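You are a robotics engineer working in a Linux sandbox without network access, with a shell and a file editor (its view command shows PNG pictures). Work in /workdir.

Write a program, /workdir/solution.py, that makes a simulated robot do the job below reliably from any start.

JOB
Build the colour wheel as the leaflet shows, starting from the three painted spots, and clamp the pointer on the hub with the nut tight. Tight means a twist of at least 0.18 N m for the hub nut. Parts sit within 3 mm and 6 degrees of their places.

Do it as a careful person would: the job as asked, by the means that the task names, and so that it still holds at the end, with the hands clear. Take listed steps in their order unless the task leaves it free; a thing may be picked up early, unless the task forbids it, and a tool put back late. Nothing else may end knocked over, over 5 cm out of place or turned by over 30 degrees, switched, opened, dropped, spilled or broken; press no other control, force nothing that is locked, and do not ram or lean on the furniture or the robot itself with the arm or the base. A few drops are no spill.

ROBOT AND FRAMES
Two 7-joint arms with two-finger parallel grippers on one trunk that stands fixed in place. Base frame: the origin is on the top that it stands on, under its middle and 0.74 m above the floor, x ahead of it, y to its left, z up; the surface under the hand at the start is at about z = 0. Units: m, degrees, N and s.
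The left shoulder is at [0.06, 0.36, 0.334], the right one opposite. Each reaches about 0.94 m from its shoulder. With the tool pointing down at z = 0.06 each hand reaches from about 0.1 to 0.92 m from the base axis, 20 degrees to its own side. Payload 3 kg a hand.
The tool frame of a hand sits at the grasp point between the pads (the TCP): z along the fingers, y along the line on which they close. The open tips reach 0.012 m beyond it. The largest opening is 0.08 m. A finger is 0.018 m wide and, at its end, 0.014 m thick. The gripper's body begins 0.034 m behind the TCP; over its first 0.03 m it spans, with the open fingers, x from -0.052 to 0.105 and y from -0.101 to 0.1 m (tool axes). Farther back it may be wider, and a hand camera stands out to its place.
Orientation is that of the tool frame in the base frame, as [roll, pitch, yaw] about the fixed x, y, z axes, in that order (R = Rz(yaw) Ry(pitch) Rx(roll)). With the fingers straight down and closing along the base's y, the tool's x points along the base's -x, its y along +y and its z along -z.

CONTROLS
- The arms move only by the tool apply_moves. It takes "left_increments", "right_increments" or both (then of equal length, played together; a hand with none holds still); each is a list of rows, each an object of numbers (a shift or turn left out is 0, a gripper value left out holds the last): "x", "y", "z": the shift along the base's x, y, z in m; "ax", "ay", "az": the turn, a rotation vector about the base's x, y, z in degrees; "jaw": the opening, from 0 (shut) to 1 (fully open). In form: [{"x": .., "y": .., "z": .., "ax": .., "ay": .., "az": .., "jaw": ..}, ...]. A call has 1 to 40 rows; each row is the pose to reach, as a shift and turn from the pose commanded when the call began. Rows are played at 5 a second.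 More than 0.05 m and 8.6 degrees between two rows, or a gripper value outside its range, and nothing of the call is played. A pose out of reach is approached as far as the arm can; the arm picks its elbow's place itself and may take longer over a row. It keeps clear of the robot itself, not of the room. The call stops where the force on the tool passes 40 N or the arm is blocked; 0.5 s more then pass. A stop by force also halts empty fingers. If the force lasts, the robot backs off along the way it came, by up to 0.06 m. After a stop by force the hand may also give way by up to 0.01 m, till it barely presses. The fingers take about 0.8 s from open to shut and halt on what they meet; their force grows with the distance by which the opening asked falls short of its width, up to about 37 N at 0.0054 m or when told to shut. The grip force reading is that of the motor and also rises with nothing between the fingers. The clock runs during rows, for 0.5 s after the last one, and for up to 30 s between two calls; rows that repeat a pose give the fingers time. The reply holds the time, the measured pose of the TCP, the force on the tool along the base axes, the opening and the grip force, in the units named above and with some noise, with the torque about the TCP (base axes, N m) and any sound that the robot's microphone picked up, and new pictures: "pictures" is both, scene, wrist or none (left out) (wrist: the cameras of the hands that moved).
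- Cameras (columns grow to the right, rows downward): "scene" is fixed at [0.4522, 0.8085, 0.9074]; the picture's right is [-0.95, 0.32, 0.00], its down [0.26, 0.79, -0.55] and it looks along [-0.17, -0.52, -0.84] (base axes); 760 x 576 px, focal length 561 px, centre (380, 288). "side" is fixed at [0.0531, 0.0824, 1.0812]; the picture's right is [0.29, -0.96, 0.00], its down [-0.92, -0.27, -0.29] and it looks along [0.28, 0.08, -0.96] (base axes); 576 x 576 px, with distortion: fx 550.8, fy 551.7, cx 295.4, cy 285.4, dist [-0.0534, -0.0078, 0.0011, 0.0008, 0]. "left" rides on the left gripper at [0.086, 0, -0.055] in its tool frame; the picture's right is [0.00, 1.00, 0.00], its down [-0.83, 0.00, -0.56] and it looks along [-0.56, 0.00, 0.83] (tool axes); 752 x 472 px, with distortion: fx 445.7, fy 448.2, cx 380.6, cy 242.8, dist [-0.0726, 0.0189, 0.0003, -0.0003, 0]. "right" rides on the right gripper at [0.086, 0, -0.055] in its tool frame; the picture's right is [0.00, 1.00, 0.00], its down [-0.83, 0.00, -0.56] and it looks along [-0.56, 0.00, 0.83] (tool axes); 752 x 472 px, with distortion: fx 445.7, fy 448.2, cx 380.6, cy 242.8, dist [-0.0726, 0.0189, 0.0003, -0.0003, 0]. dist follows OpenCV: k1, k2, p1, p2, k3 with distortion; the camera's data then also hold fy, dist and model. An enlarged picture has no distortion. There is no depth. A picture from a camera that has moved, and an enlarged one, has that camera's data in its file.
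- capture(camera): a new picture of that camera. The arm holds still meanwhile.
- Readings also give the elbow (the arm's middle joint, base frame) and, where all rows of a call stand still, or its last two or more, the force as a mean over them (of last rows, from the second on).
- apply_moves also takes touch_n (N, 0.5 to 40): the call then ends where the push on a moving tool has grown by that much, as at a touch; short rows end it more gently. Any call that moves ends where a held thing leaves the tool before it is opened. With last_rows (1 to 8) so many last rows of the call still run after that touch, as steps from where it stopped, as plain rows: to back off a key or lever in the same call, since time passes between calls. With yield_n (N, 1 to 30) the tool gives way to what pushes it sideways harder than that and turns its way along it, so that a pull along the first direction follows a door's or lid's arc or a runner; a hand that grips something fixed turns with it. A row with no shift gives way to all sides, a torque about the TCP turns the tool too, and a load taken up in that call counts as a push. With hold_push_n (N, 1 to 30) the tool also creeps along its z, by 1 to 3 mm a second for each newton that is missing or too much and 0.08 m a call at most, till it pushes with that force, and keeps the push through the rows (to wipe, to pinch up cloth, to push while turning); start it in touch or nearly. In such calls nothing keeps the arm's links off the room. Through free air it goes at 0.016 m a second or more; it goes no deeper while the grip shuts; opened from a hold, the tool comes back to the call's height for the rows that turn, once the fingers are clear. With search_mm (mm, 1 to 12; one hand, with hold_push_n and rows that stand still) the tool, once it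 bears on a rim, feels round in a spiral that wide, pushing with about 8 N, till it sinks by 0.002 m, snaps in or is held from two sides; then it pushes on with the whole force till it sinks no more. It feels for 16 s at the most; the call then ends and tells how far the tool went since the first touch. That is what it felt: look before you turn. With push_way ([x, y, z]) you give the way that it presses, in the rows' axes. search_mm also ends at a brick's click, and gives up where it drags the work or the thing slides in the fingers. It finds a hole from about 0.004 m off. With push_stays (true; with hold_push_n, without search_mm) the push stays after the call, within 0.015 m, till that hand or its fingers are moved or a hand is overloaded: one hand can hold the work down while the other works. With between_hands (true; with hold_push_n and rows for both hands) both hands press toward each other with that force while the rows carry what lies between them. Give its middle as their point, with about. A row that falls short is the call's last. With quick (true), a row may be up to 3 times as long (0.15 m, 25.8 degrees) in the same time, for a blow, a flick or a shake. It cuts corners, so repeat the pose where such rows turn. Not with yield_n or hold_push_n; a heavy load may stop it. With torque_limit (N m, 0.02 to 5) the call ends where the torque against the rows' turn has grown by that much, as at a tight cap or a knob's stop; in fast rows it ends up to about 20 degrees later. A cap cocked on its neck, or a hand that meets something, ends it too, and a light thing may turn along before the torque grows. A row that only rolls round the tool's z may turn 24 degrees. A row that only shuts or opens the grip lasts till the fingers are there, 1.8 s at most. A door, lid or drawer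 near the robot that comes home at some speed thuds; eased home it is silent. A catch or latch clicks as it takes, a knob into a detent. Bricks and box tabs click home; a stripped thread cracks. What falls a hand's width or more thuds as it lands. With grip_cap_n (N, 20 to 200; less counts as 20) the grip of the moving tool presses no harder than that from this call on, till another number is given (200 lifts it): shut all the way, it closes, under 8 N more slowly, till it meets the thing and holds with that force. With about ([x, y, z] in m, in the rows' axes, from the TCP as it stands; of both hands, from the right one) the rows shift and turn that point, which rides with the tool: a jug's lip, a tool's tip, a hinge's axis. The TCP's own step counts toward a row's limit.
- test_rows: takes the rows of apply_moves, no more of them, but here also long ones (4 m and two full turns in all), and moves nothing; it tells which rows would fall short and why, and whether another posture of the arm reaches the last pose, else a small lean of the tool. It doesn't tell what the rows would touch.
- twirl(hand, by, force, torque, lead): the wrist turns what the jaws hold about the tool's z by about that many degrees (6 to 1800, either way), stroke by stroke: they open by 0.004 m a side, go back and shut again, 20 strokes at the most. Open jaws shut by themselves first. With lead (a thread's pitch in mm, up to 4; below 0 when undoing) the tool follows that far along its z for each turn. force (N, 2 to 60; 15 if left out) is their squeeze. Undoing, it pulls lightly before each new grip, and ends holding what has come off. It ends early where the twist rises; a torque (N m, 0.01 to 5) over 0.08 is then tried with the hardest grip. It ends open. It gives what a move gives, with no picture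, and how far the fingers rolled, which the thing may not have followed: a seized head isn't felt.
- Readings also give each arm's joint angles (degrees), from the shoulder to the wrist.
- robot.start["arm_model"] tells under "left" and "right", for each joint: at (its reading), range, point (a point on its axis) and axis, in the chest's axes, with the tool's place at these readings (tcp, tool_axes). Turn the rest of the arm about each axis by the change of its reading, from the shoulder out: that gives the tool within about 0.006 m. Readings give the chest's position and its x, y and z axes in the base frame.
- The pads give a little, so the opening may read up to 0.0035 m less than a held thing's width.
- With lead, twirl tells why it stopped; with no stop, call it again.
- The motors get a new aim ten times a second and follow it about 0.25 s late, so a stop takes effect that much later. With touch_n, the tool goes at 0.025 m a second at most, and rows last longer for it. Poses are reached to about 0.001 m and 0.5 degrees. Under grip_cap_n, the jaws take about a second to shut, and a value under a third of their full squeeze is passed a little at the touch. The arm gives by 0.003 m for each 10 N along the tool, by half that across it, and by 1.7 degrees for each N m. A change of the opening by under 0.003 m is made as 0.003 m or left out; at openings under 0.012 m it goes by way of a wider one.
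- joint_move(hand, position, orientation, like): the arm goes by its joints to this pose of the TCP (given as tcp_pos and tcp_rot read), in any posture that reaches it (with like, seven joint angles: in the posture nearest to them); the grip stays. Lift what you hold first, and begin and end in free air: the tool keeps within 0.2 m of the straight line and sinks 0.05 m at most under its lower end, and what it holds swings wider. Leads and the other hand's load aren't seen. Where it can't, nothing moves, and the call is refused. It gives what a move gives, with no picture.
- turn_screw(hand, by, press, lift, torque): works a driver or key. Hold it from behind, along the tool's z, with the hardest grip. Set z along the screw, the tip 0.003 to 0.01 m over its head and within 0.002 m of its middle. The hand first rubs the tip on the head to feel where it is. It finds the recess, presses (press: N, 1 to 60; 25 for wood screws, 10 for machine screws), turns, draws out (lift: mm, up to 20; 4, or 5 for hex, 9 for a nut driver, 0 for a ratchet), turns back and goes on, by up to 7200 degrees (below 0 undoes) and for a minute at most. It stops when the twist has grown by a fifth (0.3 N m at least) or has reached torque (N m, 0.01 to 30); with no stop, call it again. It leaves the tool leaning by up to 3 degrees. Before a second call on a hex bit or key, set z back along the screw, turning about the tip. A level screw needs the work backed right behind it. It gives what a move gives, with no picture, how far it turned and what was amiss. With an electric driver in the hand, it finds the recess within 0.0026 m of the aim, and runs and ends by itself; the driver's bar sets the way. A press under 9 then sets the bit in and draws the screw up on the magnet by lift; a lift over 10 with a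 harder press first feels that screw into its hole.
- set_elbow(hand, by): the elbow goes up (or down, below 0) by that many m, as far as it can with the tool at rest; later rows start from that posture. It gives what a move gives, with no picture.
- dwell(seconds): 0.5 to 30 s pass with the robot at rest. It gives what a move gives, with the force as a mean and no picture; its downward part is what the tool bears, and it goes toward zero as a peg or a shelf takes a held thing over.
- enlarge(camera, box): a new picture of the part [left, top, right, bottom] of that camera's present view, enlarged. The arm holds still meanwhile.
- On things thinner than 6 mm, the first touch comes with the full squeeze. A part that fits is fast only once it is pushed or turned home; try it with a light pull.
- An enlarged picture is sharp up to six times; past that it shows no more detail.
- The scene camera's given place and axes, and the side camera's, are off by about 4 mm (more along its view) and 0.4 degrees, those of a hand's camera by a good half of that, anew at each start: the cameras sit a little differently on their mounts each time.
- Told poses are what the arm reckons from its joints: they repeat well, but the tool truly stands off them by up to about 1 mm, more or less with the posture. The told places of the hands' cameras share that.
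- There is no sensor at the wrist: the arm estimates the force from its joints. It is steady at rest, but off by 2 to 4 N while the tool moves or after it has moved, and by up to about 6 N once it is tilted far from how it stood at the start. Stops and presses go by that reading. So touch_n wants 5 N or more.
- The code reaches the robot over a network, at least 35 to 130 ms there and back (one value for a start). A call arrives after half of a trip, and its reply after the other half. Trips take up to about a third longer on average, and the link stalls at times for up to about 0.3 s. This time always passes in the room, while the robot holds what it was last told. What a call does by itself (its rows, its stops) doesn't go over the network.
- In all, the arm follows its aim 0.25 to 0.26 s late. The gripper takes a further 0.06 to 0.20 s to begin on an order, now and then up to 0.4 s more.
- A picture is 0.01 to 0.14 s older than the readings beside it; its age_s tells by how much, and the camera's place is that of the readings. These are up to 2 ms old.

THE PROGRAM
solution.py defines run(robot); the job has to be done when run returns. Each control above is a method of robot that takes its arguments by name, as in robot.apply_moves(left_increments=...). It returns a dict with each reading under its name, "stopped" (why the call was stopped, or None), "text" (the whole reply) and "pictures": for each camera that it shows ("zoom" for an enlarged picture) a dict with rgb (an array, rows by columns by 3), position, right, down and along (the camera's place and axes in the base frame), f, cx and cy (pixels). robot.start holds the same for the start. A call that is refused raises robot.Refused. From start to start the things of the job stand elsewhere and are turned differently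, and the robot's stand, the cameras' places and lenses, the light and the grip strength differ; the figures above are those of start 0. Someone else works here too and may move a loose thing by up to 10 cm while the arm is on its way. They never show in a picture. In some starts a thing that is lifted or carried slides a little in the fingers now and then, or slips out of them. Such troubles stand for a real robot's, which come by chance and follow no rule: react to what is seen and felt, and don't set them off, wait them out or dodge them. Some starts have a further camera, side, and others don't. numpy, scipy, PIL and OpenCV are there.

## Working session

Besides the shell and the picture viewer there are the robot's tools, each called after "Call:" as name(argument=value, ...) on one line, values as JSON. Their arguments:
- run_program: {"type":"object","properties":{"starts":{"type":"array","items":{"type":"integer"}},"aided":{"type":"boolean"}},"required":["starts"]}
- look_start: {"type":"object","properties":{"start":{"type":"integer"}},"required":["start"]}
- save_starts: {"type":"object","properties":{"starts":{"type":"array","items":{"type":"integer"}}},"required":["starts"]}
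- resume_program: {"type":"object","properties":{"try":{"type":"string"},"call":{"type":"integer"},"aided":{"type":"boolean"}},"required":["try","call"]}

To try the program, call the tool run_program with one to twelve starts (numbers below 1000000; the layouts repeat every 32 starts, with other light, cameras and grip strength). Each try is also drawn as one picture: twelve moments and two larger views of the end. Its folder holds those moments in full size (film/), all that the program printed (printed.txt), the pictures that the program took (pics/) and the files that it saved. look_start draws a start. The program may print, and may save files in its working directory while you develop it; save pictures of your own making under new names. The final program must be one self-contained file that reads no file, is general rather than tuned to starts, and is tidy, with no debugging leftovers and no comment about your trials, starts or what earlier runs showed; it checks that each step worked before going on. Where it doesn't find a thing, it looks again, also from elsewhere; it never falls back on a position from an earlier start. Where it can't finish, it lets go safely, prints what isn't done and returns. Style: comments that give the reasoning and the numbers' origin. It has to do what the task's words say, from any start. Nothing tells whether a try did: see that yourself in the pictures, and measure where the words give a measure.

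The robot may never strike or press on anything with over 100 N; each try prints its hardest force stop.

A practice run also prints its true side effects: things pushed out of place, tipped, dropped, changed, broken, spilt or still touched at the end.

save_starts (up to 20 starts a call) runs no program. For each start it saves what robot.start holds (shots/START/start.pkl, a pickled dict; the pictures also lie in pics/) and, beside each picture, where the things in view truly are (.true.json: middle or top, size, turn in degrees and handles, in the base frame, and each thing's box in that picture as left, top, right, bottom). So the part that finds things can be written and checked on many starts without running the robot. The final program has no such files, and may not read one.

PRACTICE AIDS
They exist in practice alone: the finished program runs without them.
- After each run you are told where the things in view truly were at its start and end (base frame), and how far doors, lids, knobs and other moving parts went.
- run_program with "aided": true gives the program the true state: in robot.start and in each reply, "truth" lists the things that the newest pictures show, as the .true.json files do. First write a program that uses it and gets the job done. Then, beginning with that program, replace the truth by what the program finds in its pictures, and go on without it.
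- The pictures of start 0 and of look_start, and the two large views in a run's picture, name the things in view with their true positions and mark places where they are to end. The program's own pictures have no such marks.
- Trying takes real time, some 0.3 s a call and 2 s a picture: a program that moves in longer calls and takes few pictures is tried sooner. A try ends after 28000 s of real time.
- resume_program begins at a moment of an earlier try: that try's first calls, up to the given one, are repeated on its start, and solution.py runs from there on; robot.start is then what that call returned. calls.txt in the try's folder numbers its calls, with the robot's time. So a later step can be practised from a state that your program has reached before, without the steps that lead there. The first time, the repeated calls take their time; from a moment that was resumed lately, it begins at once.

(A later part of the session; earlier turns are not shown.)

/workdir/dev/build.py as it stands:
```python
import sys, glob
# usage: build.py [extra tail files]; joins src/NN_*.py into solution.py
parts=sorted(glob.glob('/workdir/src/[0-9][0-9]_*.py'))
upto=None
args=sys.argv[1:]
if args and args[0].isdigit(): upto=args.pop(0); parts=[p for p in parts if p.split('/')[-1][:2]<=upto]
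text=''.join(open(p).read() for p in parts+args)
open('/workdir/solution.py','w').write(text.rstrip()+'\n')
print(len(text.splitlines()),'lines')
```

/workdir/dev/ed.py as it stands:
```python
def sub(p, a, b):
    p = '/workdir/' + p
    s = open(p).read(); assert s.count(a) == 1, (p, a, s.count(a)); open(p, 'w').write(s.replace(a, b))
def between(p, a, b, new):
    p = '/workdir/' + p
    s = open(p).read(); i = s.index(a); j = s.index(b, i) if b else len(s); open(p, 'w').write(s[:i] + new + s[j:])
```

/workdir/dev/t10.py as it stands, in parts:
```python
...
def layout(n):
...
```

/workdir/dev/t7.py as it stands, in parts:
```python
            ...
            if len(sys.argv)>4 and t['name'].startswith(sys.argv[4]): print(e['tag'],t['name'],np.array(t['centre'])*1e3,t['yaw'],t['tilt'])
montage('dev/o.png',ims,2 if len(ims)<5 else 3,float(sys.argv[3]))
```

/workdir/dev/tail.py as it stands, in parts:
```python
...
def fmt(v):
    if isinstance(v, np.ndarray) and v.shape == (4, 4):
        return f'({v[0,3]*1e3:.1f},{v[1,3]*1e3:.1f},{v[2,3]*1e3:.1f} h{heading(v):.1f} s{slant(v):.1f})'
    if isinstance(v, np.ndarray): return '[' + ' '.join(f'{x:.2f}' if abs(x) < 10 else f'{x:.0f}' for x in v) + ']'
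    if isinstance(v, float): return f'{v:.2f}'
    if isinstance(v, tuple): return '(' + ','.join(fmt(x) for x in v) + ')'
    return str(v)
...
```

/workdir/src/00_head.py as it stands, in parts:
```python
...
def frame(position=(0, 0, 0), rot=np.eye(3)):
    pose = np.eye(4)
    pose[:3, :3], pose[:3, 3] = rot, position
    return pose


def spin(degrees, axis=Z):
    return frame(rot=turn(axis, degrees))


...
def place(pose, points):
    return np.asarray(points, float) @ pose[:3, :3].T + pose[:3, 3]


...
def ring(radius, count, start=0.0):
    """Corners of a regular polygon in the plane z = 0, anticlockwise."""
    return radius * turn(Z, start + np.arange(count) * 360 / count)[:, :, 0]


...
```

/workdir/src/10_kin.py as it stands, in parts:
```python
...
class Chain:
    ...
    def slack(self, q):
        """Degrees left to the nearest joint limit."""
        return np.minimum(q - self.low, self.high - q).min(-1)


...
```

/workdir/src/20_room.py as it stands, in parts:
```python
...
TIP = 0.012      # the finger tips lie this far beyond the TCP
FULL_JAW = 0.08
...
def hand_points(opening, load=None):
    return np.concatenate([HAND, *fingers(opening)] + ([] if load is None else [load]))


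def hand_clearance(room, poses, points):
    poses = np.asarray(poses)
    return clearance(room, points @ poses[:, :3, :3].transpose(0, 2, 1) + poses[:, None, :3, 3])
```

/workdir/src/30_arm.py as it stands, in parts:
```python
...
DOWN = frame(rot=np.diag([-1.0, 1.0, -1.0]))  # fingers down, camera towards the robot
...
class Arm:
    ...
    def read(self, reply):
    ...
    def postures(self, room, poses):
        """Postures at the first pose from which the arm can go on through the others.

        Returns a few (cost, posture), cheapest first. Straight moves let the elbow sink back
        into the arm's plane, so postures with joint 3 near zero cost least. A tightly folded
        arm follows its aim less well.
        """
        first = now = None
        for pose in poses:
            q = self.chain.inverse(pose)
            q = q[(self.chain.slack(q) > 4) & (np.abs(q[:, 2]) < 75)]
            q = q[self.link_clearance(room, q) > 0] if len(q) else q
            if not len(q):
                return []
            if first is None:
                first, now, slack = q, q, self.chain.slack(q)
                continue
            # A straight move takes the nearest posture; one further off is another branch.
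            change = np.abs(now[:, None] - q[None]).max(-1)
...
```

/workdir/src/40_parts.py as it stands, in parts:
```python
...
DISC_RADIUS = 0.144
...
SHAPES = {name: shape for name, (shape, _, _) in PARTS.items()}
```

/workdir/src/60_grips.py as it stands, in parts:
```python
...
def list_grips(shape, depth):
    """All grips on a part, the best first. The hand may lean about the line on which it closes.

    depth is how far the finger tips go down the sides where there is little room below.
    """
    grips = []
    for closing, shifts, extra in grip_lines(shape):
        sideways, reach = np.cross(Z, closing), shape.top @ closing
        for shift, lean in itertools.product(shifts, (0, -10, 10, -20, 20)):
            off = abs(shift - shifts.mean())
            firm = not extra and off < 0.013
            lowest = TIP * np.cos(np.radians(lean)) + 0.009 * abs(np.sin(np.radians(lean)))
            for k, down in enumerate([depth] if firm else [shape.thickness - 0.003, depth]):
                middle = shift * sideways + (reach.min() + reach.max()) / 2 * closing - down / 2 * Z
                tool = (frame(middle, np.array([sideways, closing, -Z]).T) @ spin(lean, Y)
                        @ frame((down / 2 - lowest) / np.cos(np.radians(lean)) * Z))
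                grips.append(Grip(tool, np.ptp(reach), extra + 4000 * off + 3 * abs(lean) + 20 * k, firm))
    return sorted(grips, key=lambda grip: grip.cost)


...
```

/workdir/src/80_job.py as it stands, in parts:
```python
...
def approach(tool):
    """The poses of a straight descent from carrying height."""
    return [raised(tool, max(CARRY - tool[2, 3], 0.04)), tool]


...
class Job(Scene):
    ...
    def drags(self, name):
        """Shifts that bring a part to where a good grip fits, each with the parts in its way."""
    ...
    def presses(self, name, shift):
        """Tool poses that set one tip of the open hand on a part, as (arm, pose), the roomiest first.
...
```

```bash
cd /workdir && sed -n 1,300p src/80_job.py
```

```text
# ---------------------------------------------------------------------------- the job

JAW_PLAY = 0.007  # the jaws open this much wider than a part to come down over it
RELEASE = 0.003   # and this much to let go, the smallest step that they make
PITCH = 0.0014    # of the stud's thread
STROKE = 120      # well under half a turn, so that the shortest way back is the way it came
PRESS = 0.004     # the arm gives this much under some 12 N, which keep the wheel from turning along
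TWIST = 0.5       # N m: the reading scatters by up to 0.3, so this much proves the 0.18 asked
PATIENCE = 16     # actions in a row that may pass without a part getting to its place


def approach(tool):
    """The poses of a straight descent from carrying height."""
    return [raised(tool, max(CARRY - tool[2, 3], 0.04)), tool]


def descent_cost(arm, room, tool, opening, margin=0.0003):
    """The cost of a descent to a tool pose, or None where hand or arm has no room for it."""
    poses = approach(tool)
    line = [raised(tool, h) for h in np.linspace(0, distance(*poses), 6)]
    if hand_clearance(room, line, hand_points(opening)).min() < margin:
        return None
    return min((cost for cost, _ in arm.postures(room, poses)), default=None)


class Job(Scene):
    def __init__(self, robot):
        super().__init__(robot)
        self.home = None       # the disc's heading at the start
        self.handled = None    # name of the part that was gone for last
        self.grip = None       # how the busy arm holds it
        self.used = Counter()  # how often a grip was tried, so that others get their turn
        self.tight = False     # whether the nut has been found tight
        self.most = 0          # the most parts that were in place so far
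        self.idle = 0          # actions since then
        self.trouble = "no way forward is found"

    # ---- planning

    def picks(self, name, pose, firm=True, without=()):
        """Ways to take a part that lies at a pose, as (cost, arm, grip), the handy grips first."""
        rooms = {arm: self.room(arm, (name, *without)) for arm in self.arms}
        ways = [(grip.cost + 100 * self.used[name, arm, grip] + 15 * (arm is not self.busy), arm, grip)
                for grip in GRIPS[SHAPES[name]] if grip.firm or not firm for arm in self.arms]
        for cost, arm, grip in sorted(ways, key=lambda way: way[0]):
            extra = descent_cost(arm, rooms[arm], pose @ grip.tool, grip.width + JAW_PLAY)
            if extra is not None:
                yield cost + extra, arm, grip

    def seats(self, name, arm, grip, disc, room):
        """Ways to put a held part in its place, as (cost, its pose in the disc's frame)."""
        goals = [self.places[name] @ spin(yaw) for yaw in range(0, 360, SHAPES[name].period)]
        costs = [descent_cost(arm, room, disc @ goal @ grip.tool, grip.width) for goal in goals]
        return [(cost, goal) for cost, goal in zip(costs, goals) if cost is not None]

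    def seatable(self, name, disc):
        """Whether some arm gets at a part's place with some grip."""
        rooms = {arm: self.room(arm, (name,), disc) for arm in self.arms}
        return any(self.seats(name, arm, grip, disc, rooms[arm])
                   for grip in GRIPS[SHAPES[name]] if grip.firm for arm in self.arms)

    def plan(self, name, pose):
        """The best of the first few picks that also get the part into its place, or None."""
        rooms, plans = {arm: self.room(arm, (name,)) for arm in self.arms}, []
        for cost, arm, grip in self.picks(name, pose):
            seats = self.seats(name, arm, grip, self.disc, rooms[arm])
            plans += [(cost + min(seat[0] for seat in seats), arm, grip)] if seats else []
            if len(plans) == 4:
                break
        return min(plans, key=lambda plan: plan[0], default=None)

    def free_spots(self, name):
        """Poses for putting a part down on the table with room round it, the nearest first."""
        taken = [place(pose, SHAPES[other].edge) for other, pose in self.loose.items()]
        taken += [place(self.disc, ring(DISC_RADIUS, 48)), self.disc[None, :3, 3]]
        spots = lattice(self.disc[0, 3] + np.arange(-0.12, 0.1, 0.02), np.arange(-0.4, 0.61, 0.02),
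                        [self.resting(SHAPES[name])])
        gaps = np.linalg.norm(spots[:, None, :2] - np.concatenate(taken)[:, :2], axis=2).min(1)
        outside = np.linalg.norm(spots - self.disc[:3, 3], axis=1) > DISC_RADIUS
        spots = spots[outside & (gaps > np.linalg.norm(SHAPES[name].top, axis=1).max() + 0.02)]
        # Both arms work best about half a metre from their columns.
        awkward = sum(np.abs(np.linalg.norm((spots - arm.chain.shoulder)[:, :2], axis=1) - 0.5) ** 2
                      for arm in self.arms)
        return [frame(spot) @ spin(yaw) for spot in spots[np.argsort(awkward)][::2] for yaw in range(0, 360, 45)]

    def drags(self, name):
        """Shifts that bring a part to where a good grip fits, each with the parts in its way."""
        shape, lying = SHAPES[name], self.loose[name]
        pose = frame((*lying[:2, 3], self.resting(shape))) @ spin(heading(lying))
        room, corners, found = self.room(self.arms[0], self.loose), place(pose, shape.corners), []
        for shift in np.concatenate([ring(length, 16) for length in (0.025, 0.045, 0.065, 0.085)]):
            gaps = clearance(room, place(pose, shape.edge) + np.linspace(0, shift, 6)[:, None])
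            if gaps[-1] < 0.004 or gaps.min() < min(gaps[0] - 0.001, 0.004):
                continue
            way = next(self.picks(name, frame(shift) @ pose, without=self.loose), None)
            if way and way[2].cost < 35:
                lane = Solid(np.r_[corners + shift / 5, corners + shift], 0.003)
                found.append((shift, [other for other, at in self.loose.items() if other != name
                                      and lane.gap(place(at, SHAPES[other].edge)).min() < 0]))
        return sorted(found, key=lambda drag: len(drag[1]))

    def presses(self, name, shift):
        """Tool poses that set one tip of the open hand on a part, as (arm, pose), the roomiest first.

        A tip gets 2 cm nearer to an obstacle than the TCP does. It bears near the part's middle:
        further ahead, the pull would tip the part over its leading edge.
        """
        tips = []
        # A roll of 5 degrees lifts the other tip 8 mm, clear of the neighbours.
        for lean, side, roll in itertools.product((0, 10, -10, 20, -20), (1, -1), (2, 5)):
            tilted = DOWN @ spin(lean, Y) @ spin(roll * side, X)
            bearing = (-0.009 * np.sign(lean), side * (FULL_JAW / 2 + 0.01), TIP)
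            tips.append(tilted @ frame(-np.array(bearing)))
        for ahead, arm in itertools.product((0, 0.004, 0.008), self.arms):
            room, spot = self.room(arm, (name,)), self.loose[name][:3, 3] + ahead * unit(shift)
            tools = np.array([frame(spot) @ spin(yaw) @ tip for yaw in range(0, 360, 6) for tip in tips])
            gaps = np.min([hand_clearance(room, frame(k * shift - 0.003 * Z) @ tools, hand_points(FULL_JAW))
                           for k in (0, 0.5, 1)], 0)
            for i in np.argsort(-gaps)[:min(np.sum(gaps > 0.001), 30)]:
                if arm.postures(room, [*approach(frame(shift) @ tools[i]), tools[i]]):
                    yield arm, tools[i]
                    break

    # ---- handling

    def glance(self, name, arm):
        """Look at a part from close by; tells whether it lies about where it was thought to."""
        shape, expected = SHAPES[name], self.loose[name]
        view = arm.look()
        if name not in self.notice([view], [expected[2, 3] - self.resting(shape)]):
            raise Setback(f"the {name} is not where it was")
        pose = self.loose[name]
        pose = pose @ spin(shape.period * round(wrap(heading(expected) - heading(pose)) / shape.period))
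        if slant(pose) < 3:  # within the error of the fit
            pose = frame(pose[:3, 3]) @ spin(heading(pose))
        self.loose[name] = pose
        self.note("pick", view, name=name, pose=pose)
        return distance(pose, expected) < 0.012 and abs(wrap(heading(pose) - heading(expected))) < 15

    def disturbed(self, arm):
        """Whether a look shows that someone has moved a part, maybe to where the hand is going."""
        known = dict(self.loose)
        self.notice([arm.look()])
        if arm.load is not None:
            self.loose.pop(self.handled, None)
        return any(distance(known[name], self.loose[name]) > 0.01 for name in known)

    def drag(self, name, shift):
        """Draw a part out of a tight corner under a finger tip. False if no hand gets there."""
        self.handled = name
        for arm, start in self.presses(name, shift):
            end = frame(shift) @ start
            if self.go(arm, [(0, [*approach(end), start])]) is not None:
                break
        else:
            return False
        self.note("drag", None, name=name, arm=arm.side, shift=shift * 1e3, tool=start)
        arm.set_jaw(FULL_JAW)
        if self.disturbed(arm):
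            return True
        arm.slide(raised(start, 0.012))
        left = arm.lower(start, 0.008)
        self.note("pressed", None, left=left * 1e3, force=arm.force)
        if not arm.stopped or abs(left) > 0.005:
            raise Setback(f"the finger did not come down on the {name}")
        # Pressing by a set depth, the tip cannot dig in if it slides off.
        arm.play([{"z": -PRESS / 2}])
        arm.play(arm.rows(frame(shift) @ arm.pose, 0.004), touch_n=1.5 * TOUCH)
        self.note("dragged", None, off=(arm.pose - end)[:3, 3] * 1e3, force=arm.force, q=arm.q)
        self.loose[name] = frame((arm.pose - start)[:3, 3] * (1, 1, 0)) @ self.loose[name]
        arm.rise()
        self.hunt(name, self.loose[name][:3, 3])
        return True

    def pick(self, name, arm, grip):
        """Look at a part from close by and take it, unless the look calls for a new plan."""
        self.handled = name
        self.used[name, arm, grip] += 1
        self.note("plan", None, name=name, arm=arm.side, cost=grip.cost, firm=grip.firm)
        if self.go(arm, [(0, approach(self.loose[name] @ grip.tool))]) is None:
            return
        arm.set_jaw(grip.width + JAW_PLAY)
        unmoved, tool = self.glance(name, arm), self.loose[name] @ grip.tool
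        if not unmoved or descent_cost(arm, self.room(arm, (name,)), tool, grip.width + JAW_PLAY) is None:
            self.used[name, arm, grip] -= 1
            return
        arm.slide(raised(tool, 0.015))
        arm.lower(tool)
        self.note("down", None, off=unscrew(inv(tool) @ arm.pose) * [1e3, 1e3, 1e3, 1, 1, 1], q=arm.q)
        if distance(arm.pose, tool) > 0.0025:
            raise Setback(f"the fingers did not get down over the {name}")
        arm.set_jaw(0)
        self.note("shut", None, d=(arm.opening - grip.width) * 1e3, force=arm.force)
        if not -0.006 < arm.opening - grip.width < 0.003:
            arm.set_jaw(grip.width + JAW_PLAY)
            raise Setback(f"the fingers did not close on the {name}")
        arm.load, self.grip = place(inv(grip.tool), SHAPES[name].corners), grip
        del self.loose[name]
        arm.rise()

    def measure_grip(self, arm, view):
        """Fit the held part in a view, and correct the grip by how it really sits in the fingers."""
        shape, guess = SHAPES[self.handled], inv(self.grip.tool)
        # The pads fix the part across the fingers; along them it may have slid or tipped.
        across = np.abs(guess[1, :3]) > 0.7
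        unhidden, best = view.unhidden(), (0, None)
        for k, (tip, x, z) in enumerate([(0, 0, 0), *itertools.product(
                (0, 8, -8), (0, 0.004, -0.004, 0.008, -0.008), (0, 0.003))]):
            free = 5 if k else 1  # at first it is taken to sit nearly as it was gripped
            spread = np.r_[np.where(across, 0.0005, 0.0004 * free), np.where(across, 0.6 * free, 0.3)]
            pose, quality = fit_part(view, shape, view.tool @ frame((x, 0, z)) @ spin(tip, Y) @ guess,
                                     spread, 0.003, unhidden)
            best = max(best, (quality, pose), key=lambda fit: fit[0])
            if quality > 0.96:
                break
        self.note("held", view, name=self.handled, q=best[0], pose=best[1], first=k, d=None if best[1] is None else unscrew(inv(view.tool @ guess) @ best[1]) * [1e3, 1e3, 1e3, 1, 1, 1])
        if best[0] < 0.8:
            self.grip = replace(self.grip, firm=False)
            raise Setback(f"the {self.handled} does not sit well in the fingers")
        self.grip = replace(self.grip, tool=inv(best[1]) @ view.tool)
        arm.load = place(inv(self.grip.tool), shape.corners)

    def let_go(self, arm, play):
        arm.load = None
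        for _ in range(3):  # a stop by force halts the fingers too
            arm.set_jaw(self.grip.width + play)
            if not arm.stopped:
                break
        arm.rise()

    def aim(self, arm, goal, height):
        """Hold the part so high over its place, by what the camera shows of both.

        Returns the tool pose that seats it, or None where it has slid too far in the fingers.
        """
        view = arm.look()
        self.measure_grip(arm, view)
        self.follow_disc(view)
        tool = self.disc @ goal @ self.grip.tool
        if descent_cost(arm, self.room(arm), tool, self.grip.width, -0.001) is None:
            return None
        arm.slide(raised(tool, height))
        self.note("align", None, off=unscrew(inv(raised(tool, height)) @ arm.pose) * [1e3, 1e3, 1e3, 1, 1, 1])
        return tool

    def insert(self, arm, goal):
        """Lower the held part into its place. Returns False where this grip will not do for it."""
        shape = SHAPES[self.handled]
        # How far above its place the part meets the ribs or the stud's tip.
        entry = -FLOOR if shape in RINGS else STUD[1] - goal[2, 3] + shape.thickness
        # The nut only slides on as far as the thread, about half of the way.
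        enough = entry - 0.003 if shape is NUT else 0.002
        for tries in range(3):
            if tries:
                arm.slide(raised(arm.pose, 0.01))
            elif self.aim(arm, goal, entry + 0.01) is None:
                return False
            if (tool := self.aim(arm, goal, entry + 0.003)) is None:
                return False
            left = arm.lower(tool, 0.001)
            self.note("in", None, left=left * 1e3, off=unscrew(inv(tool) @ arm.pose) * [1e3, 1e3, 1e3, 1, 1, 1], force=arm.force, q=arm.q)
            if left < enough:
                return True
        # Feeling for the way in comes last, because it may drag the disc along.
        arm.play([{"z": 0.0}] * 3, hold_push_n=8, search_mm=3, push_way=[0, 0, -1])
        self.note("searched", None, off=unscrew(inv(tool) @ arm.pose) * [1e3, 1e3, 1e3, 1, 1, 1], force=arm.force)
        if arm.pose[2, 3] - tool[2, 3] > enough:
            raise Setback(f"the {self.handled} did not go in")
        return True

    def seat(self, arm, seats):
        """Bring the held part to its place, put it in, and check it from close by."""
        name = self.handled
        taken = self.go(arm, [(cost, approach(self.disc @ goal @ self.grip.tool)) for cost, goal in seats])
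        if taken is None or not self.insert(arm, seats[taken][1]):
            self.grip = replace(self.grip, firm=False)
            return arm.rise()
        self.let_go(arm, RELEASE)
        self.seated[name] = seats[taken][1]
        if name != "nut":
            view = arm.look()
            self.follow_disc(view, 0.002)
            if not self.sits(view, name, True):
                self.reject([name])

    def stroke(self, arm, tool, steps):
        """Grip the nut, press on it and turn it clockwise, step by step. True if it stands fast.

        Then the fingers slide round it, and its corners force them apart. To lift the jaws off a
        flat takes their squeeze times the flat's 7 mm: 0.19 N m even with a weak 27 N and no friction.
        """
        width, fast = GRIPS[NUT][0].width, False
        arm.play(arm.rows(tool))
        arm.slide(tool)  # once more, for what the arm gave under the last stroke's load
        arm.play([{"jaw": 0.0}, {"z": -PRESS}])
        if abs(arm.opening - width) > 0.004:
            arm.set_jaw(width + JAW_PLAY)
            raise Setback("the fingers did not close on the nut")
        narrowest = arm.opening; seen = [arm.opening * 1e3]
        for step in steps:
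```

```bash
cd /workdir && sed -n 300,600p src/80_job.py; cat dev/tail.py; cat dev/t10.py dev/t11.py dev/s.sh
```

```text
        for step in steps:
            arm.play([{"az": -angle, "z": -angle / 360 * PITCH}
                      for angle in np.linspace(0, step, step // 8 + 2)[1:].tolist()], torque_limit=TWIST)
            narrowest = min(narrowest, arm.opening); seen.append(arm.opening * 1e3)
            fast = arm.opening > narrowest + 0.0009 or "torque" in (arm.stopped or "")
            if fast or arm.stopped:
                break
        self.note("stroke", None, jaw=" ".join(f"{s:.1f}" for s in seen), fast=fast, by=wrap(heading(arm.pose) - heading(tool)), off=(arm.pose - tool)[:3, 3] * 1e3, force=arm.force, q=arm.q)
        stopped = arm.stopped
        arm.play([{"z": PRESS - 0.001}, {"z": PRESS - 0.001, "jaw": (width + JAW_PLAY) / FULL_JAW}])
        if stopped and not fast:
            raise Setback(stopped)
        return fast

    def tighten(self):
        """Run the nut down its thread in long strokes, and go on in small steps till it stands fast."""
        grip, self.handled = GRIPS[NUT][0], "nut"
        tools = [self.disc @ self.places["nut"] @ spin(yaw) @ grip.tool for yaw in range(0, 360, 30)]
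        # The wrist needs room for a stroke, and for lining up with the nut's flats.
        rolls = range(-15, STROKE + 16, 30)
        plans = [(0, approach(tool) + [tool @ spin(roll) for roll in rolls]) for tool in tools]
        arms = sorted(self.arms, key=lambda arm: abs(np.linalg.norm(self.disc[:3, 3] - arm.chain.shoulder) - 0.6))
        arm = next((arm for arm in arms if self.go(arm, plans) is not None), None)
        if arm is None:
            raise Stuck("no hand can turn the nut")
        arm.set_jaw(grip.width + JAW_PLAY)
        view = arm.look()
        self.follow_disc(view, 0.002)
        goal = self.disc @ self.places["nut"]
        pose, quality = max((fit_part(view, NUT, raised(goal, height) @ spin(yaw),
                                      (0.0005, 0.0005, 0.002, 0.5, 0.5, 5), 0.003, view.unhidden())
                             for height in (0, 0.0035, 0.007) for yaw in (0, 10, 20)), key=lambda fit: fit[1])
        self.note("nut", view, pose=pose, q=quality, goal=goal)
        if quality < 0.8:
            del self.seated["nut"]
            raise Setback("the nut is not on the stud")
        tool = goal @ spin(heading(pose) - heading(goal)) @ grip.tool
        tool = tool @ spin(NUT.period * round(wrap(heading(tool) - heading(arm.pose)) / NUT.period))
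        left, lead = pose[2, 3] - goal[2, 3], PITCH * STROKE / 360
        while left > lead + 0.0005:  # the picture gives the height to 0.5 mm
            self.stroke(arm, raised(tool, left), [STROKE])
            left -= lead
        # Up to four more turns, in quarters. The nut must stand fast in two of them.
        quarters = (self.stroke(arm, raised(tool, max(left - k * PITCH / 4, 0)), [9] * 10) for k in range(16))
        self.tight = any(quarters) and any(quarters)
        arm.rise()
        view = arm.look()
        self.follow_disc(view, 0.002)
        if not (self.tight and self.sits(view, "nut", True)):
            self.tight = False
            raise Setback("the nut does not come tight on the pointer")

    def set_down(self, arm):
        """Put the held part on the table, if possible so that it can go from there to its place."""
        name, room = self.handled, self.room(arm)
        wanted = self.seatable(name, self.disc)
        poses = (pose for pose in self.free_spots(name)
                 if descent_cost(arm, room, pose @ self.grip.tool, self.grip.width + JAW_PLAY) is not None)
        poses = list(itertools.islice(poses, 40))
        handy = (pose for pose in poses
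                 if (self.plan(name, pose) if wanted else next(self.picks(name, pose), None)))
        for pose in itertools.chain(itertools.islice(handy, 3), poses[:3]):
            tool = pose @ self.grip.tool
            if self.go(arm, [(0, approach(tool))]) is not None:
                break
        else:
            raise Setback(f"there is no place to put the {name} down")
        if self.disturbed(arm):
            return
        arm.slide(raised(tool, 0.02))
        left = arm.lower(tool, 0.006)  # beside the mat the table is 4 mm lower
        self.note("put", None, name=name, pose=pose, left=left * 1e3)
        self.loose[name] = raised(pose, left + 0.002)
        self.let_go(arm, JAW_PLAY)

    def turn_disc(self, angle):
        """Turn the disc on its mat, by the six-sided rib round the hub."""
        width = 2 * RINGS[TINT][1] + RIB
        ways = []
        for arm, k in itertools.product(self.arms, range(6)):
            grip = spin(30 + 60 * k) @ frame((FLOOR + TIP) * Z) @ DOWN
            hover = raised(self.disc @ grip, 0.001 - FLOOR)
            if descent_cost(arm, self.room(arm), hover, width + JAW_PLAY) is not None:
                poses = approach(hover) + [hover @ spin(-a) for a in np.linspace(0, angle, 10)]
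                ways += [(cost + 15 * (arm is not self.busy), arm, grip, poses)
                         for cost, _ in arm.postures(self.room(arm), poses)[:1]]
        for _, arm, grip, poses in sorted(ways, key=lambda way: way[0]):
            if self.go(arm, [(0, poses)]) is not None:
                break
        else:
            raise Stuck("no hand gets at the disc to turn it")
        self.handled = None
        arm.set_jaw(width + JAW_PLAY)
        self.follow_disc(arm.look())
        arm.slide(raised(self.disc @ grip, 0.012))
        left = arm.lower(self.disc @ grip, 0.002)
        self.note("rib", None, left=left * 1e3, angle=angle)
        if left > 0.002:
            raise Setback("the fingers did not get down beside the rib")
        arm.slide(raised(arm.pose, 0.0012))
        arm.set_jaw(0)
        self.note("rib shut", None, d=(arm.opening - width) * 1e3)
        before = arm.pose
        if abs(arm.opening - width) < 0.005:
            arm.play(arm.rows(frame(before[:3, 3]) @ spin(angle) @ frame(rot=before[:3, :3])))
        self.disc = self.disc @ spin(wrap(heading(arm.pose) - heading(before)))
        self.note("turned", None, d=(arm.opening - width) * 1e3, by=wrap(heading(arm.pose) - heading(before)))
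        arm.set_jaw(width + JAW_PLAY)
        arm.rise()
        self.follow_disc(arm.look(), 0.002)

    def best_turn(self, names, headings):
        """The turn to one of these headings that brings most of these parts' places into reach.

        A place counts fully only if it stays in reach 10 degrees to either side.
        """
        headings = np.r_[headings[0] - 10, headings, headings[-1] + 10]
        angles = wrap(headings + self.home - heading(self.disc))
        reach = np.array([[self.seatable(name, self.disc @ spin(a)) for name in names] for a in angles])
        score = reach[1:-1].sum(1) + (reach[:-2] & reach[1:-1] & reach[2:]).sum(1) - np.abs(headings[1:-1]) / 200
        self.note("turns", None, score=score, angles=angles)
        return angles[1 + score.argmax()]

    # ---- the course of the work

    def advance(self, names):
        """Do the next thing that brings one of these parts nearer to its place."""
        arm = self.busy
        if arm and arm.load is not None:
            fit = self.handled in names and self.grip.firm
            seats = fit and self.seats(self.handled, arm, self.grip, self.disc, self.room(arm))
            return self.seat(arm, seats) if seats else self.set_down(arm)
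        for name in PARTS.keys() - self.loose.keys() - self.seated.keys():
            return self.hunt(name)
        if strays := [name for name, pose in self.loose.items() if self.on_disc(pose) and name not in names]:
            return self.make_way(strays)
        # The tints will cover the rib that the disc is turned by, so it goes back before them.
        late = SHAPES[names[0]] is not HUE
        headings = np.arange(-20, 21, 10) if late else np.arange(-120, 121, 10)
        if late and abs(wrap(heading(self.disc) - self.home)) > 25:
            return self.turn_disc(self.best_turn(names, headings))
        ready = [name for name in names if self.seatable(name, self.disc)]
        if not ready:
            return self.turn_disc(self.best_turn(names, headings))
        for name in ready:
            if plan := self.plan(name, self.loose[name]):
                return self.pick(name, *plan[1:])
        self.make_way(ready)

    def lift(self, name):
        """Take a part with any grip that fits, to put it down elsewhere. False if none does."""
        way = next(self.picks(name, self.loose[name], False), None)
        if way:
            self.pick(name, *way[1:])
        return way is not None

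    def make_way(self, names):
        """None of these parts can go straight to its place: shift one, or a neighbour of it."""
        if any(self.lift(name) for name in names):
            return
        for name, other in itertools.product(names, self.loose):
            if (distance(self.loose[name], self.loose[other]) < 0.12
                    and next(self.picks(name, self.loose[name], False, [other]), None) and self.lift(other)):
                return
        for name in names:
            for shift, others in self.drags(name):
                if self.lift(others[0]) if others else self.drag(name, shift):
                    return
        self.handled = names[0]
        raise Setback(f"no hand gets at the {names[0]}")

    def inspect(self, names):
        """Check seated parts from above; a doubtful one gets a look from two more sides."""
        arm, doubtful = self.busy or self.arms[0], list(names)
        for yaws in ((90, 60, 120), (0, 180, 330, 210), (270, 240, 300)):
            point = np.mean([(self.disc @ self.seated[name])[:3, 3] for name in doubtful], 0)
            if view := self.look_at(arm, point, 0.3 if len(doubtful) > 1 else 0.2, yaws):
                self.follow_disc(view, 0.002)
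                doubtful = [name for name in doubtful if not self.sits(view, name)]
            if not doubtful:
                return
        self.reject(doubtful)

    def reject(self, names):
        """Count parts as loose again that were found out of their places."""
        clamped = "nut" in self.seated
        # Unless it is clamped, the pointer comes off again, to let the hand get at the tiles.
        for name in names + ["pointer"] * (not clamped):
            if name in self.seated:
                self.loose[name] = self.disc @ self.seated.pop(name)
        if clamped and not self.seated.keys() >= {"pointer", "nut"}:
            raise Stuck("the pointer is clamped out of its place")
        self.handled = names[0]
        raise Setback(f"the {self.handled} is not in its place")

    def take_stock(self):
        """After a setback: get clear, then find the disc and the part in question again."""
        arm = self.busy or self.arms[0]
        last = self.loose.get(self.handled, arm.pose)[:3, 3]
        if arm.pose[2, 3] < CARRY + 0.03:
            arm.rise()
        self.find_disc(arm)
        if arm.load is None and self.handled and self.handled not in self.seated:
            self.hunt(self.handled, last)

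    def attempt(self, action, *arguments):
        """Do an action; after a setback take stock and do it anew, as long as the work gets on."""
        for tries in itertools.count():
            self.idle = self.idle + 1 if len(self.seated) <= self.most else 0
            self.most = max(self.most, len(self.seated))
            try:
                if self.idle > PATIENCE:
                    raise Stuck(self.trouble)
                if tries:
                    self.take_stock()
                return action(*arguments)
            except Setback as setback:
                self.trouble = str(setback)
                self.note("SETBACK", None, why=str(setback))

    def build(self):
        for arm in self.arms:
            # The hands may start close to the leaflet, which leans away: back and up is free.
            x, y, z = arm.pose[:3, 3]
            arm.play(arm.rows(frame((min(x, 0.44), y, max(z, 0.36)), arm.pose[:3, :3])))
            arm.rest = arm.q
        self.park(self.arms[1])
        self.attempt(self.survey)
        self.home = heading(self.disc)
        self.go_on()

    def go_on(self):
        for count in range(1, len(STEPS) + 1):
            while self.attempt(self.work_on, STEPS[:count]):
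                pass

    def work_on(self, steps):
        """One action on the first unfinished step; once none is left, a check of all. False if done."""
        self.note("state", None)
        for step in steps:
            if names := [name for name in step if name not in self.seated]:
                self.advance(names)
                return True
        if "nut" in self.seated and not self.tight:
            self.tighten()
            return True
        self.inspect(self.seated)
        return False

    def wind_up(self):
        """Lay down what is still held, at worst straight below the hand, and get the hand clear."""
        if (arm := self.busy) is None:
            return
        with suppress(Setback):
            if arm.load is not None:
                self.set_down(arm)
        with suppress(Setback):
            if arm.load is not None:
                arm.lower(raised(arm.pose, -arm.pose[2, 3]))
                self.let_go(arm, JAW_PLAY)
        with suppress(Setback):
            if arm.pose[2, 3] < CARRY + 0.03:
                arm.rise()
            self.park(arm)


def run(robot):
    job = Job(robot)
    try:
        job.build()
        print("The wheel is built and the nut is tight.")
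    except (Stuck, Setback, robot.Refused) as trouble:
        undone = [name for name in PARTS if name not in job.seated or name == "nut" and not job.tight]
        print(f"Stopped: {trouble}. Not done:", ", ".join(undone))
    job.wind_up()


# ---- development only
import pickle, time, traceback, os, copy
np.set_printoptions(precision=2, suppress=True, linewidth=200)
LOG, NOTES, STATE, STATES = [], open('notes.txt', 'w'), {}, {}
def fmt(v):
    if isinstance(v, np.ndarray) and v.shape == (4, 4):
        return f'({v[0,3]*1e3:.1f},{v[1,3]*1e3:.1f},{v[2,3]*1e3:.1f} h{heading(v):.1f} s{slant(v):.1f})'
    if isinstance(v, np.ndarray): return '[' + ' '.join(f'{x:.2f}' if abs(x) < 10 else f'{x:.0f}' for x in v) + ']'
    if isinstance(v, float): return f'{v:.2f}'
    if isinstance(v, tuple): return '(' + ','.join(fmt(x) for x in v) + ')'
    return str(v)
def snapshot(job):
    d = {k: copy.deepcopy(getattr(job, k)) for k in ('disc', 'leaflet', 'places', 'loose', 'seated', 'home', 'handled', 'tight', 'most', 'idle')}
    d['grip'] = job.grip and dict(vars(job.grip)); d['busy'] = job.busy and job.busy.side
    d['arms'] = [{k: getattr(a, k) for k in ('mount', 'white', 'load', 'rest', 'q', 'pose', 'opening')} for a in job.arms]
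    return d
def restore(job, d):
    for k, v in d.items():
        if k == 'arms':
            for a, s in zip(job.arms, v):
                for kk in ('mount', 'white', 'load', 'rest'): setattr(a, kk, s[kk])
        elif k == 'grip': job.grip = v and Grip(**v)
        elif k == 'busy': job.busy = next((a for a in job.arms if a.side == v), None)
        else: setattr(job, k, v)
def note(self, what, view=None, **k):
    extra = ''
    if what == 'state': STATES[STATE.get('n', 0)] = snapshot(self)
    if k.get('pose') is not None and 'name' in k and STATE.get('truth'):
        n = k['name'].replace('-', ' '); sh = PARTS[k['name']][0]
        for t in STATE['truth']:
            if t['name'] in (n + ' hue tile', n + ' tint tile', n, 'wheel ' + n):
                extra = f" TRUE err {fmt((place(k['pose'], -sh.thickness / 2 * Z) - t['centre']) * 1e3)} yaw {wrap(heading(k['pose']) - t['yaw'] - 90, min(sh.period,360)):.1f} tilt {t['tilt']}"
    NOTES.write(f"{STATE.get('n',0)} {STATE.get('clock',0):.0f}s c{time.process_time():.0f} {what} " + ' '.join(f'{a}={fmt(b)}' for a, b in k.items()) + extra + '\n'); NOTES.flush()
    if view is not None and hasattr(view, 'entry'): view.entry.setdefault('notes', []).append((what, k))
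Scene.note = Arm.note = note
_read, _init = Arm.read, View.__init__
def read(self, reply):
    STATE['clock'] = reply['clock']; STATE['grip'] = max(STATE.get('grip', 0), reply[self.side + '_grip_force'])
    if reply.get('truth'): STATE['truth'] = reply['truth']
    if reply['stopped']: note(None, 'stopped', why=reply['stopped'])
    for line in reply['text'].split('\n'):
        if 'sound' in line or 'heard' in line: note(None, 'SOUND', line=line)
    return _read(self, reply)
def init(self, arm, picture):
    _init(self, arm, picture); job = STATE.get('job')
    pic = {k: v for k, v in picture.items() if k != 'rgb'} | {'png': cv2.imencode('.png', picture['rgb'], [cv2.IMWRITE_PNG_COMPRESSION, 1])[1]}
    self.entry = dict(tag=str(STATE.get('n')), side=arm.side, pose=arm.pose, opening=arm.opening, q=arm.q, truth=STATE.get('truth'), pic=pic, state=snapshot(job))
    LOG.append(self.entry)
Arm.read, View.__init__ = read, init
class Counted:
    def __init__(s, r): s._r = r
    def __getattr__(s, k):
        f = getattr(s._r, k)
        if k in ('start', 'Refused'): return f
        def g(**a):
            out = f(**a)
            STATE['n'] = STATE.get('n', 0) + 1
            return out
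        return g
def run(robot):
    t = time.time(); job = STATE['job'] = Job(Counted(robot))
    pickle.dump({k: v for k, v in robot.start.items() if k != 'pictures'}, open('start.pkl', 'wb'))
    try:
        if robot.start['clock'] > 0:
            folder, call = open('/workdir/dev/resume.txt').read().split()
            restore(job, pickle.load(open(f'/workdir/runs/{folder}/states.pkl', 'rb'))[int(call)]); STATE['n'] = int(call)
            resume(job)
        else:
            work(job)
    except (Stuck, Setback) as e:
        print('STUCK', e, [n for n in PARTS if n not in job.seated])
    except Exception:
        traceback.print_exc(limit=-2)
    try:
        job.wind_up()
    finally:
        pickle.dump(LOG, open('log.pkl', 'wb')); pickle.dump(STATES, open('states.pkl', 'wb'))
        print('real', round(time.time() - t), 'cpu', round(time.process_time()), 'pictures', len(LOG), 'seated', len(job.seated), 'tight', job.tight, 'grip', STATE.get('grip'))
def work(job): job.build()
def resume(job): job.go_on()
exec(open('dev/off.py').read())
import json
ref=pickle.load(open('runs/037_start27/states.pkl','rb')); ref=ref[max(ref)]
def layout(n):
    job=Job(FakeRobot(pickle.load(open(f'shots/{n}/start.pkl','rb'))))
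    d=json.load(open(glob.glob(f'shots/{n}/pics/000_scene.true.json')[0])); d=d if isinstance(d,list) else d.get('things',d)
    for a,s in zip(job.arms,ref['arms']): a.rest=a.q=s['rest']; a.opening=0.05; a.pose=a.chain.forward(a.q)[0]
    for t in d:
        c=np.array(t.get('centre',t.get('middle'))); yaw=t.get('yaw',t.get('turn'))+90
        if 'disc' in t['name']: job.disc=frame((c[0],c[1],RIB_HEIGHT))@spin(yaw)
        else:
            name='-'.join(t['name'].split()[:-2]); job.loose[name]=frame((c[0],c[1],max(c[2]+0.0065,0.0165)))@spin(yaw)
    job.places=places(-1); job.leaflet=frame((job.disc[0,3]+0.19,job.disc[1,3],0.004))@spin(25,Y); job.home=heading(job.disc)
    return job
if __name__=='__main__':
  print({k:len(v) for k,v in enumerate(GRIPS.values())})
  for n in map(int,sys.argv[1:]):
    job=layout(n); out=[]; t=time.time()
    for step in STEPS[:4]:
        for name in step:
            if name in job.loose and not next(job.picks(name,job.loose[name]),None):
                p=job.loose[name]; w=next(job.picks(name,p,False),None); free=w or next(job.picks(name,p,False,job.loose),None)
                r=min(np.linalg.norm((p[:3,3]-a.chain.shoulder)[:2]) for a in job.arms)
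                out.append(f"{name} r{r*1e3:.0f} "+(f"{'' if w else 'ALONE '}{free[1].side[0]} w{free[2].width*1e3:.0f} c{free[2].cost:.0f}" if free else 'NONE'))
        for name in step: job.loose.pop(name,None)
    print(n,'; '.join(out),f'[{time.time()-t:.0f}s]',flush=True)
exec(open('dev/t10.py').read().split("if __name__")[0])
for n in map(int,sys.argv[1:]):
    job=layout(n); p=job.loose['yellow']; rows=[]
    for g in GRIPS[HUE]:
        tool=p@g.tool
        for arm in job.arms:
            room=job.room(arm,('yellow',)); pts=hand_points(g.width+JAW_PLAY)
            gap=hand_clearance(room,[tool],pts)[0]
            if gap>-0.006:
                which=[k for k,o in enumerate(room) if hand_clearance([o],[tool],pts)[0]<gap+1e-6]
                info=[]
                for pose in approach(tool):
                    q=arm.chain.inverse(pose); s=arm.chain.slack(q) if len(q) else np.zeros(0); ok=np.abs(q[:,2])<75 if len(q) else s>1
                    lc=arm.link_clearance(room,q) if len(q) else s
                    i=np.argmax(np.where(ok,np.minimum(s,4+lc*1000),-99)) if len(q) else None
                    info.append('none' if i is None else f'n{len(q)} slack {s[i]:.1f} link {lc[i]*1e3:.0f} {q[i].round()}')
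                rows.append((gap,f"{arm.side[0]} w{g.width*1e3:.0f} c{g.cost:.0f} {fmt(tool)} gap {gap*1e3:.1f} {which} | {info[0]} | {info[1]}"))
    print(n); [print('  ',r[1]) for r in sorted(rows,reverse=True) if r[1][0]=='l' or 'n' in r[1].split('|')[2][:3] and 'none' not in r[1]]
# summary of runs: dev/s.sh 036
for d in runs/$1_start*; do f=$d/notes.txt; echo -n "== $d: "; for k in stroke SETBACK refusal SOUND put drag turned searched; do echo -n "$k $(grep -c " $k " $f) "; done; echo; grep -E " (SETBACK|SOUND) " $f | cut -c1-140 | head -${2:-6}; done
```

```bash
cd /workdir && cat > dev/e1.py <<'EOF'
exec(open('dev/ed.py').read())
sub('src/30_arm.py','q = q[(self.chain.slack(q) > 4) & (np.abs(q[:, 2]) < 75)]','q = q[(self.chain.slack(q) > 2.5) & (np.abs(q[:, 2]) < 75)]')
sub('src/60_grips.py','(0, -10, 10, -20, 20)','(0, -10, 10, -15, 15, -20, 20)')
EOF
python3 dev/e1.py && python3 dev/build.py dev/tail.py && time python3 dev/t10.py 3 8 23 25 4 2 17 28
```

```text
1867 lines
{0: 434, 1: 378, 2: 14, 3: 84}
3 yellow r128 NONE; blue r174 l w64 c90 [3s]
8 yellow r143 l w68 c120; blue-violet r155 l w68 c90 [1s]
23 yellow r124 l w42 c132 [1s]
25 yellow r123 l w42 c132 [1s]
4 yellow r157 l w64 c90; lilac r305 l w65 c60 [1s]
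2 yellow r181 l w64 c90; blue-violet r182 l w64 c90 [1s]
17 blue r184 r w68 c90 [1s]
28 blue r179 r w64 c90 [1s]
real	0m10.751s
user	0m10.659s
sys	0m0.109s
```

```bash
cd /workdir && cat > dev/t12.py <<'EOF'
exec(open('dev/t10.py').read().split("if __name__")[0])
import matplotlib; matplotlib.use('Agg')
EOF
python3 -c "import matplotlib" ; cat > dev/t12.py <<'EOF'
exec(open('dev/t10.py').read().split("if __name__")[0])
n=int(sys.argv[1]); job=layout(n)
img=np.full((900,900,3),255,np.uint8)
def px(p): p=np.atleast_2d(p); return np.c_[450-(p[:,1]-0.36)*1500, 750-(p[:,0]-0.06)*1500].astype(np.int32)
cv2.polylines(img,[px(ring(0.107,40)+(0.06,0.36,0))],True,(0,0,255)); cv2.polylines(img,[px(place(job.disc,ring(DISC_RADIUS,40)))],True,(0,0,0))
for name,p in job.loose.items():
    cv2.polylines(img,[px(place(p,SHAPES[name].top))],True,(255,0,0)); cv2.putText(img,name,tuple(px(p[:3,3])[0].tolist()),0,0.4,(0,0,0))
t=time.time()
for shift,others in job.drags('yellow'):
    pr=next(job.presses('yellow',shift),None)
    print(fmt(shift*1e3),others,pr and (pr[0].side,fmt(pr[1])),round(time.time()-t))
cv2.imwrite('dev/o.png',img)
EOF
python3 dev/t12.py 3; python3 dev/t11.py 3 | head -30
```

```text
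[85 0.00 0.00] ['mint'] None 7
[79 33 0.00] ['mint'] None 11
[60 60 0.00] ['blue-violet'] None 15
3Traceback (most recent call last):
  File "<string>", line 1, in <module>
    import matplotlib
ModuleNotFoundError: No module named 'matplotlib'
```

View /workdir/dev/o.png

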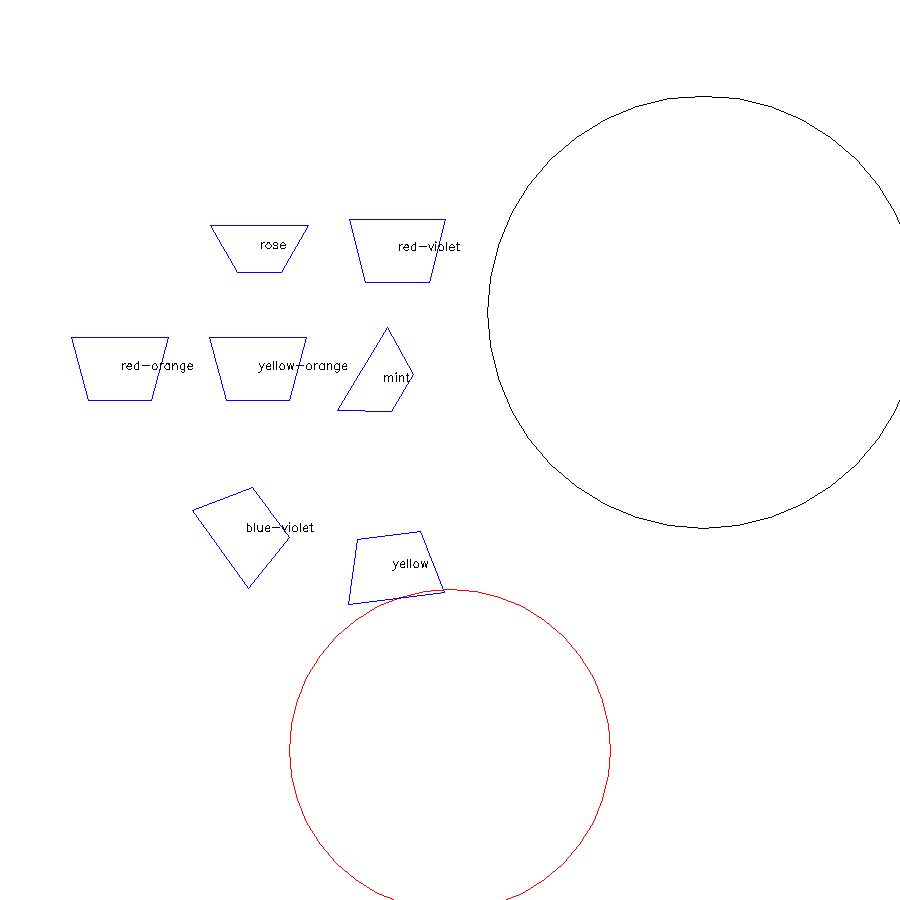

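```bash
cd /workdir && cat dev/60_old.py | head -60; cat > dev/t13.py <<'EOF'
exec(open('dev/t10.py').read().split("if __name__")[0])
job=layout(3); name='yellow'; del job.loose['mint']; shift=np.array([0.085,0,0]); arm=job.arms[0]
room=job.room(arm,(name,))
for ahead in (0,0.004,0.008):
  for lean in (0,10,-10,15,-15,20,-20,30,-30):
    best=[]
    for side, roll in itertools.product((1, -1), (2, 5)):
        tilted = DOWN @ spin(lean, Y) @ spin(roll * side, X)
        bearing = (-0.009 * np.sign(lean), side * (FULL_JAW / 2 + 0.01), TIP)
        tip=tilted @ frame(-np.array(bearing))
        spot=job.loose[name][:3,3]+ahead*X
        tools=np.array([frame(spot)@spin(yaw)@tip for yaw in range(0,360,6)])
        gaps = np.min([hand_clearance(room, frame(k * shift - 0.003 * Z) @ tools, hand_points(FULL_JAW)) for k in (0, 0.5, 1)], 0)
        for i in np.flatnonzero(gaps>0):
            best.append((round(gaps[i]*1e3,1),side,roll,i*6,bool(arm.postures(room,[tools[i]])),bool(arm.postures(room,[*approach(frame(shift)@tools[i]),tools[i]]))))
    print(ahead,lean,len(best),sum(b[4] for b in best),sum(b[5] for b in best),sorted([b for b in best if b[5]])[-2:])
EOF
python3 dev/t13.py
```

```text
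# ---------------------------------------------------------------------------- grips

@dataclass(eq=False)
class Grip:
    tool: np.ndarray  # the tool's pose in the part's frame
    width: float
    cost: float
    firm: bool        # on two parallel faces, near the middle: good enough to fit the part with


def list_grips(shape, depth, shifts, leans):
    """Grips on every pair of sides that face each other well enough, the best first.

    The hand may shift along the sides and lean about the line on which the fingers close.
    depth is how far the finger tips go down the sides for a firm grip.
    """
    ends = np.stack([shape.top, np.roll(shape.top, -1, 0)], 1)
    normals = unit(np.cross(ends[:, 1] - ends[:, 0], Z))
    rim = np.linspace(ends[:, 0], ends[:, 1], 60).reshape(-1, 3)
    grips = []
    for i, j in itertools.permutations(range(len(ends)), 2):
        wedge = np.degrees(np.arccos(np.clip(-normals[i] @ normals[j], -1, 1)))
        if wedge > (31 if shape is HUE else 1):  # the pads' friction holds a hue by its slanted sides
            continue
        closing = unit(normals[i] - normals[j])
        sideways = np.cross(Z, closing)
        low, high = np.sort(ends[[i, j]] @ sideways, 1).T
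        for shift, lean in itertools.product(shifts, leans):
            # On a wedge only one edge of each pad bears, and it must be well on the side.
            if (min(shift - low.max(), high.min() - shift) < (0.002 if wedge < 1 else 0.014)
                    or wedge > 1 and abs(lean) > 10):
                continue
            firm = wedge < 1 and abs(shift) < 0.013
            reach = rim[np.abs(rim @ sideways - shift) <= 0.009] @ closing
            height = TIP * np.cos(np.radians(lean)) + 0.009 * abs(np.sin(np.radians(lean)))
            height -= depth if firm else shape.thickness - 0.003
            middle = shift * sideways + (reach.min() + reach.max()) / 2 * closing + height * Z
            tool = frame(middle, np.array([sideways, closing, -Z]).T) @ spin(lean, Y)
            grips.append(Grip(tool, np.ptp(reach), 3 * wedge + 4000 * abs(shift) + 3 * abs(lean), firm))
    return sorted(grips, key=lambda grip: grip.cost)


# A seated tile stands 8.8 mm above the ribs, so the tips may go 7 mm down its sides. On a tint
# they go less far, or the thick part of the inner finger would meet the stud.
SHIFTS, LEANS = np.arange(-5, 6) * 0.006, (0, -10, 10, -20, 20)
GRIPS = {HUE: list_grips(HUE, 0.0065, SHIFTS, LEANS), TINT: list_grips(TINT, 0.0055, SHIFTS, LEANS),
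         POINTER: list_grips(POINTER, 0.007, [0], LEANS), NUT: list_grips(NUT, 0.008, [0], LEANS)}


0 0 0 0 0 []
0 10 0 0 0 []
0 -10 0 0 0 []
0 15 0 0 0 []
0 -15 0 0 0 []
0 20 0 0 0 []
0 -20 2 2 0 []
0 30 0 0 0 []
0 -30 11 11 0 []
0.004 0 0 0 0 []
0.004 10 0 0 0 []
0.004 -10 0 0 0 []
0.004 15 0 0 0 []
0.004 -15 0 0 0 []
0.004 20 0 0 0 []
0.004 -20 5 5 0 []
0.004 30 1 1 0 []
0.004 -30 14 14 0 []
0.008 0 0 0 0 []
0.008 10 0 0 0 []
0.008 -10 0 0 0 []
0.008 15 0 0 0 []
0.008 -15 3 3 3 [(np.float64(2.1), -1, 5, np.int64(216), True, True), (np.float64(3.0), 1, 5, np.int64(180), True, True)]
0.008 20 0 0 0 []
0.008 -20 7 7 0 []
0.008 30 5 5 0 []
0.008 -30 20 20 0 []
```

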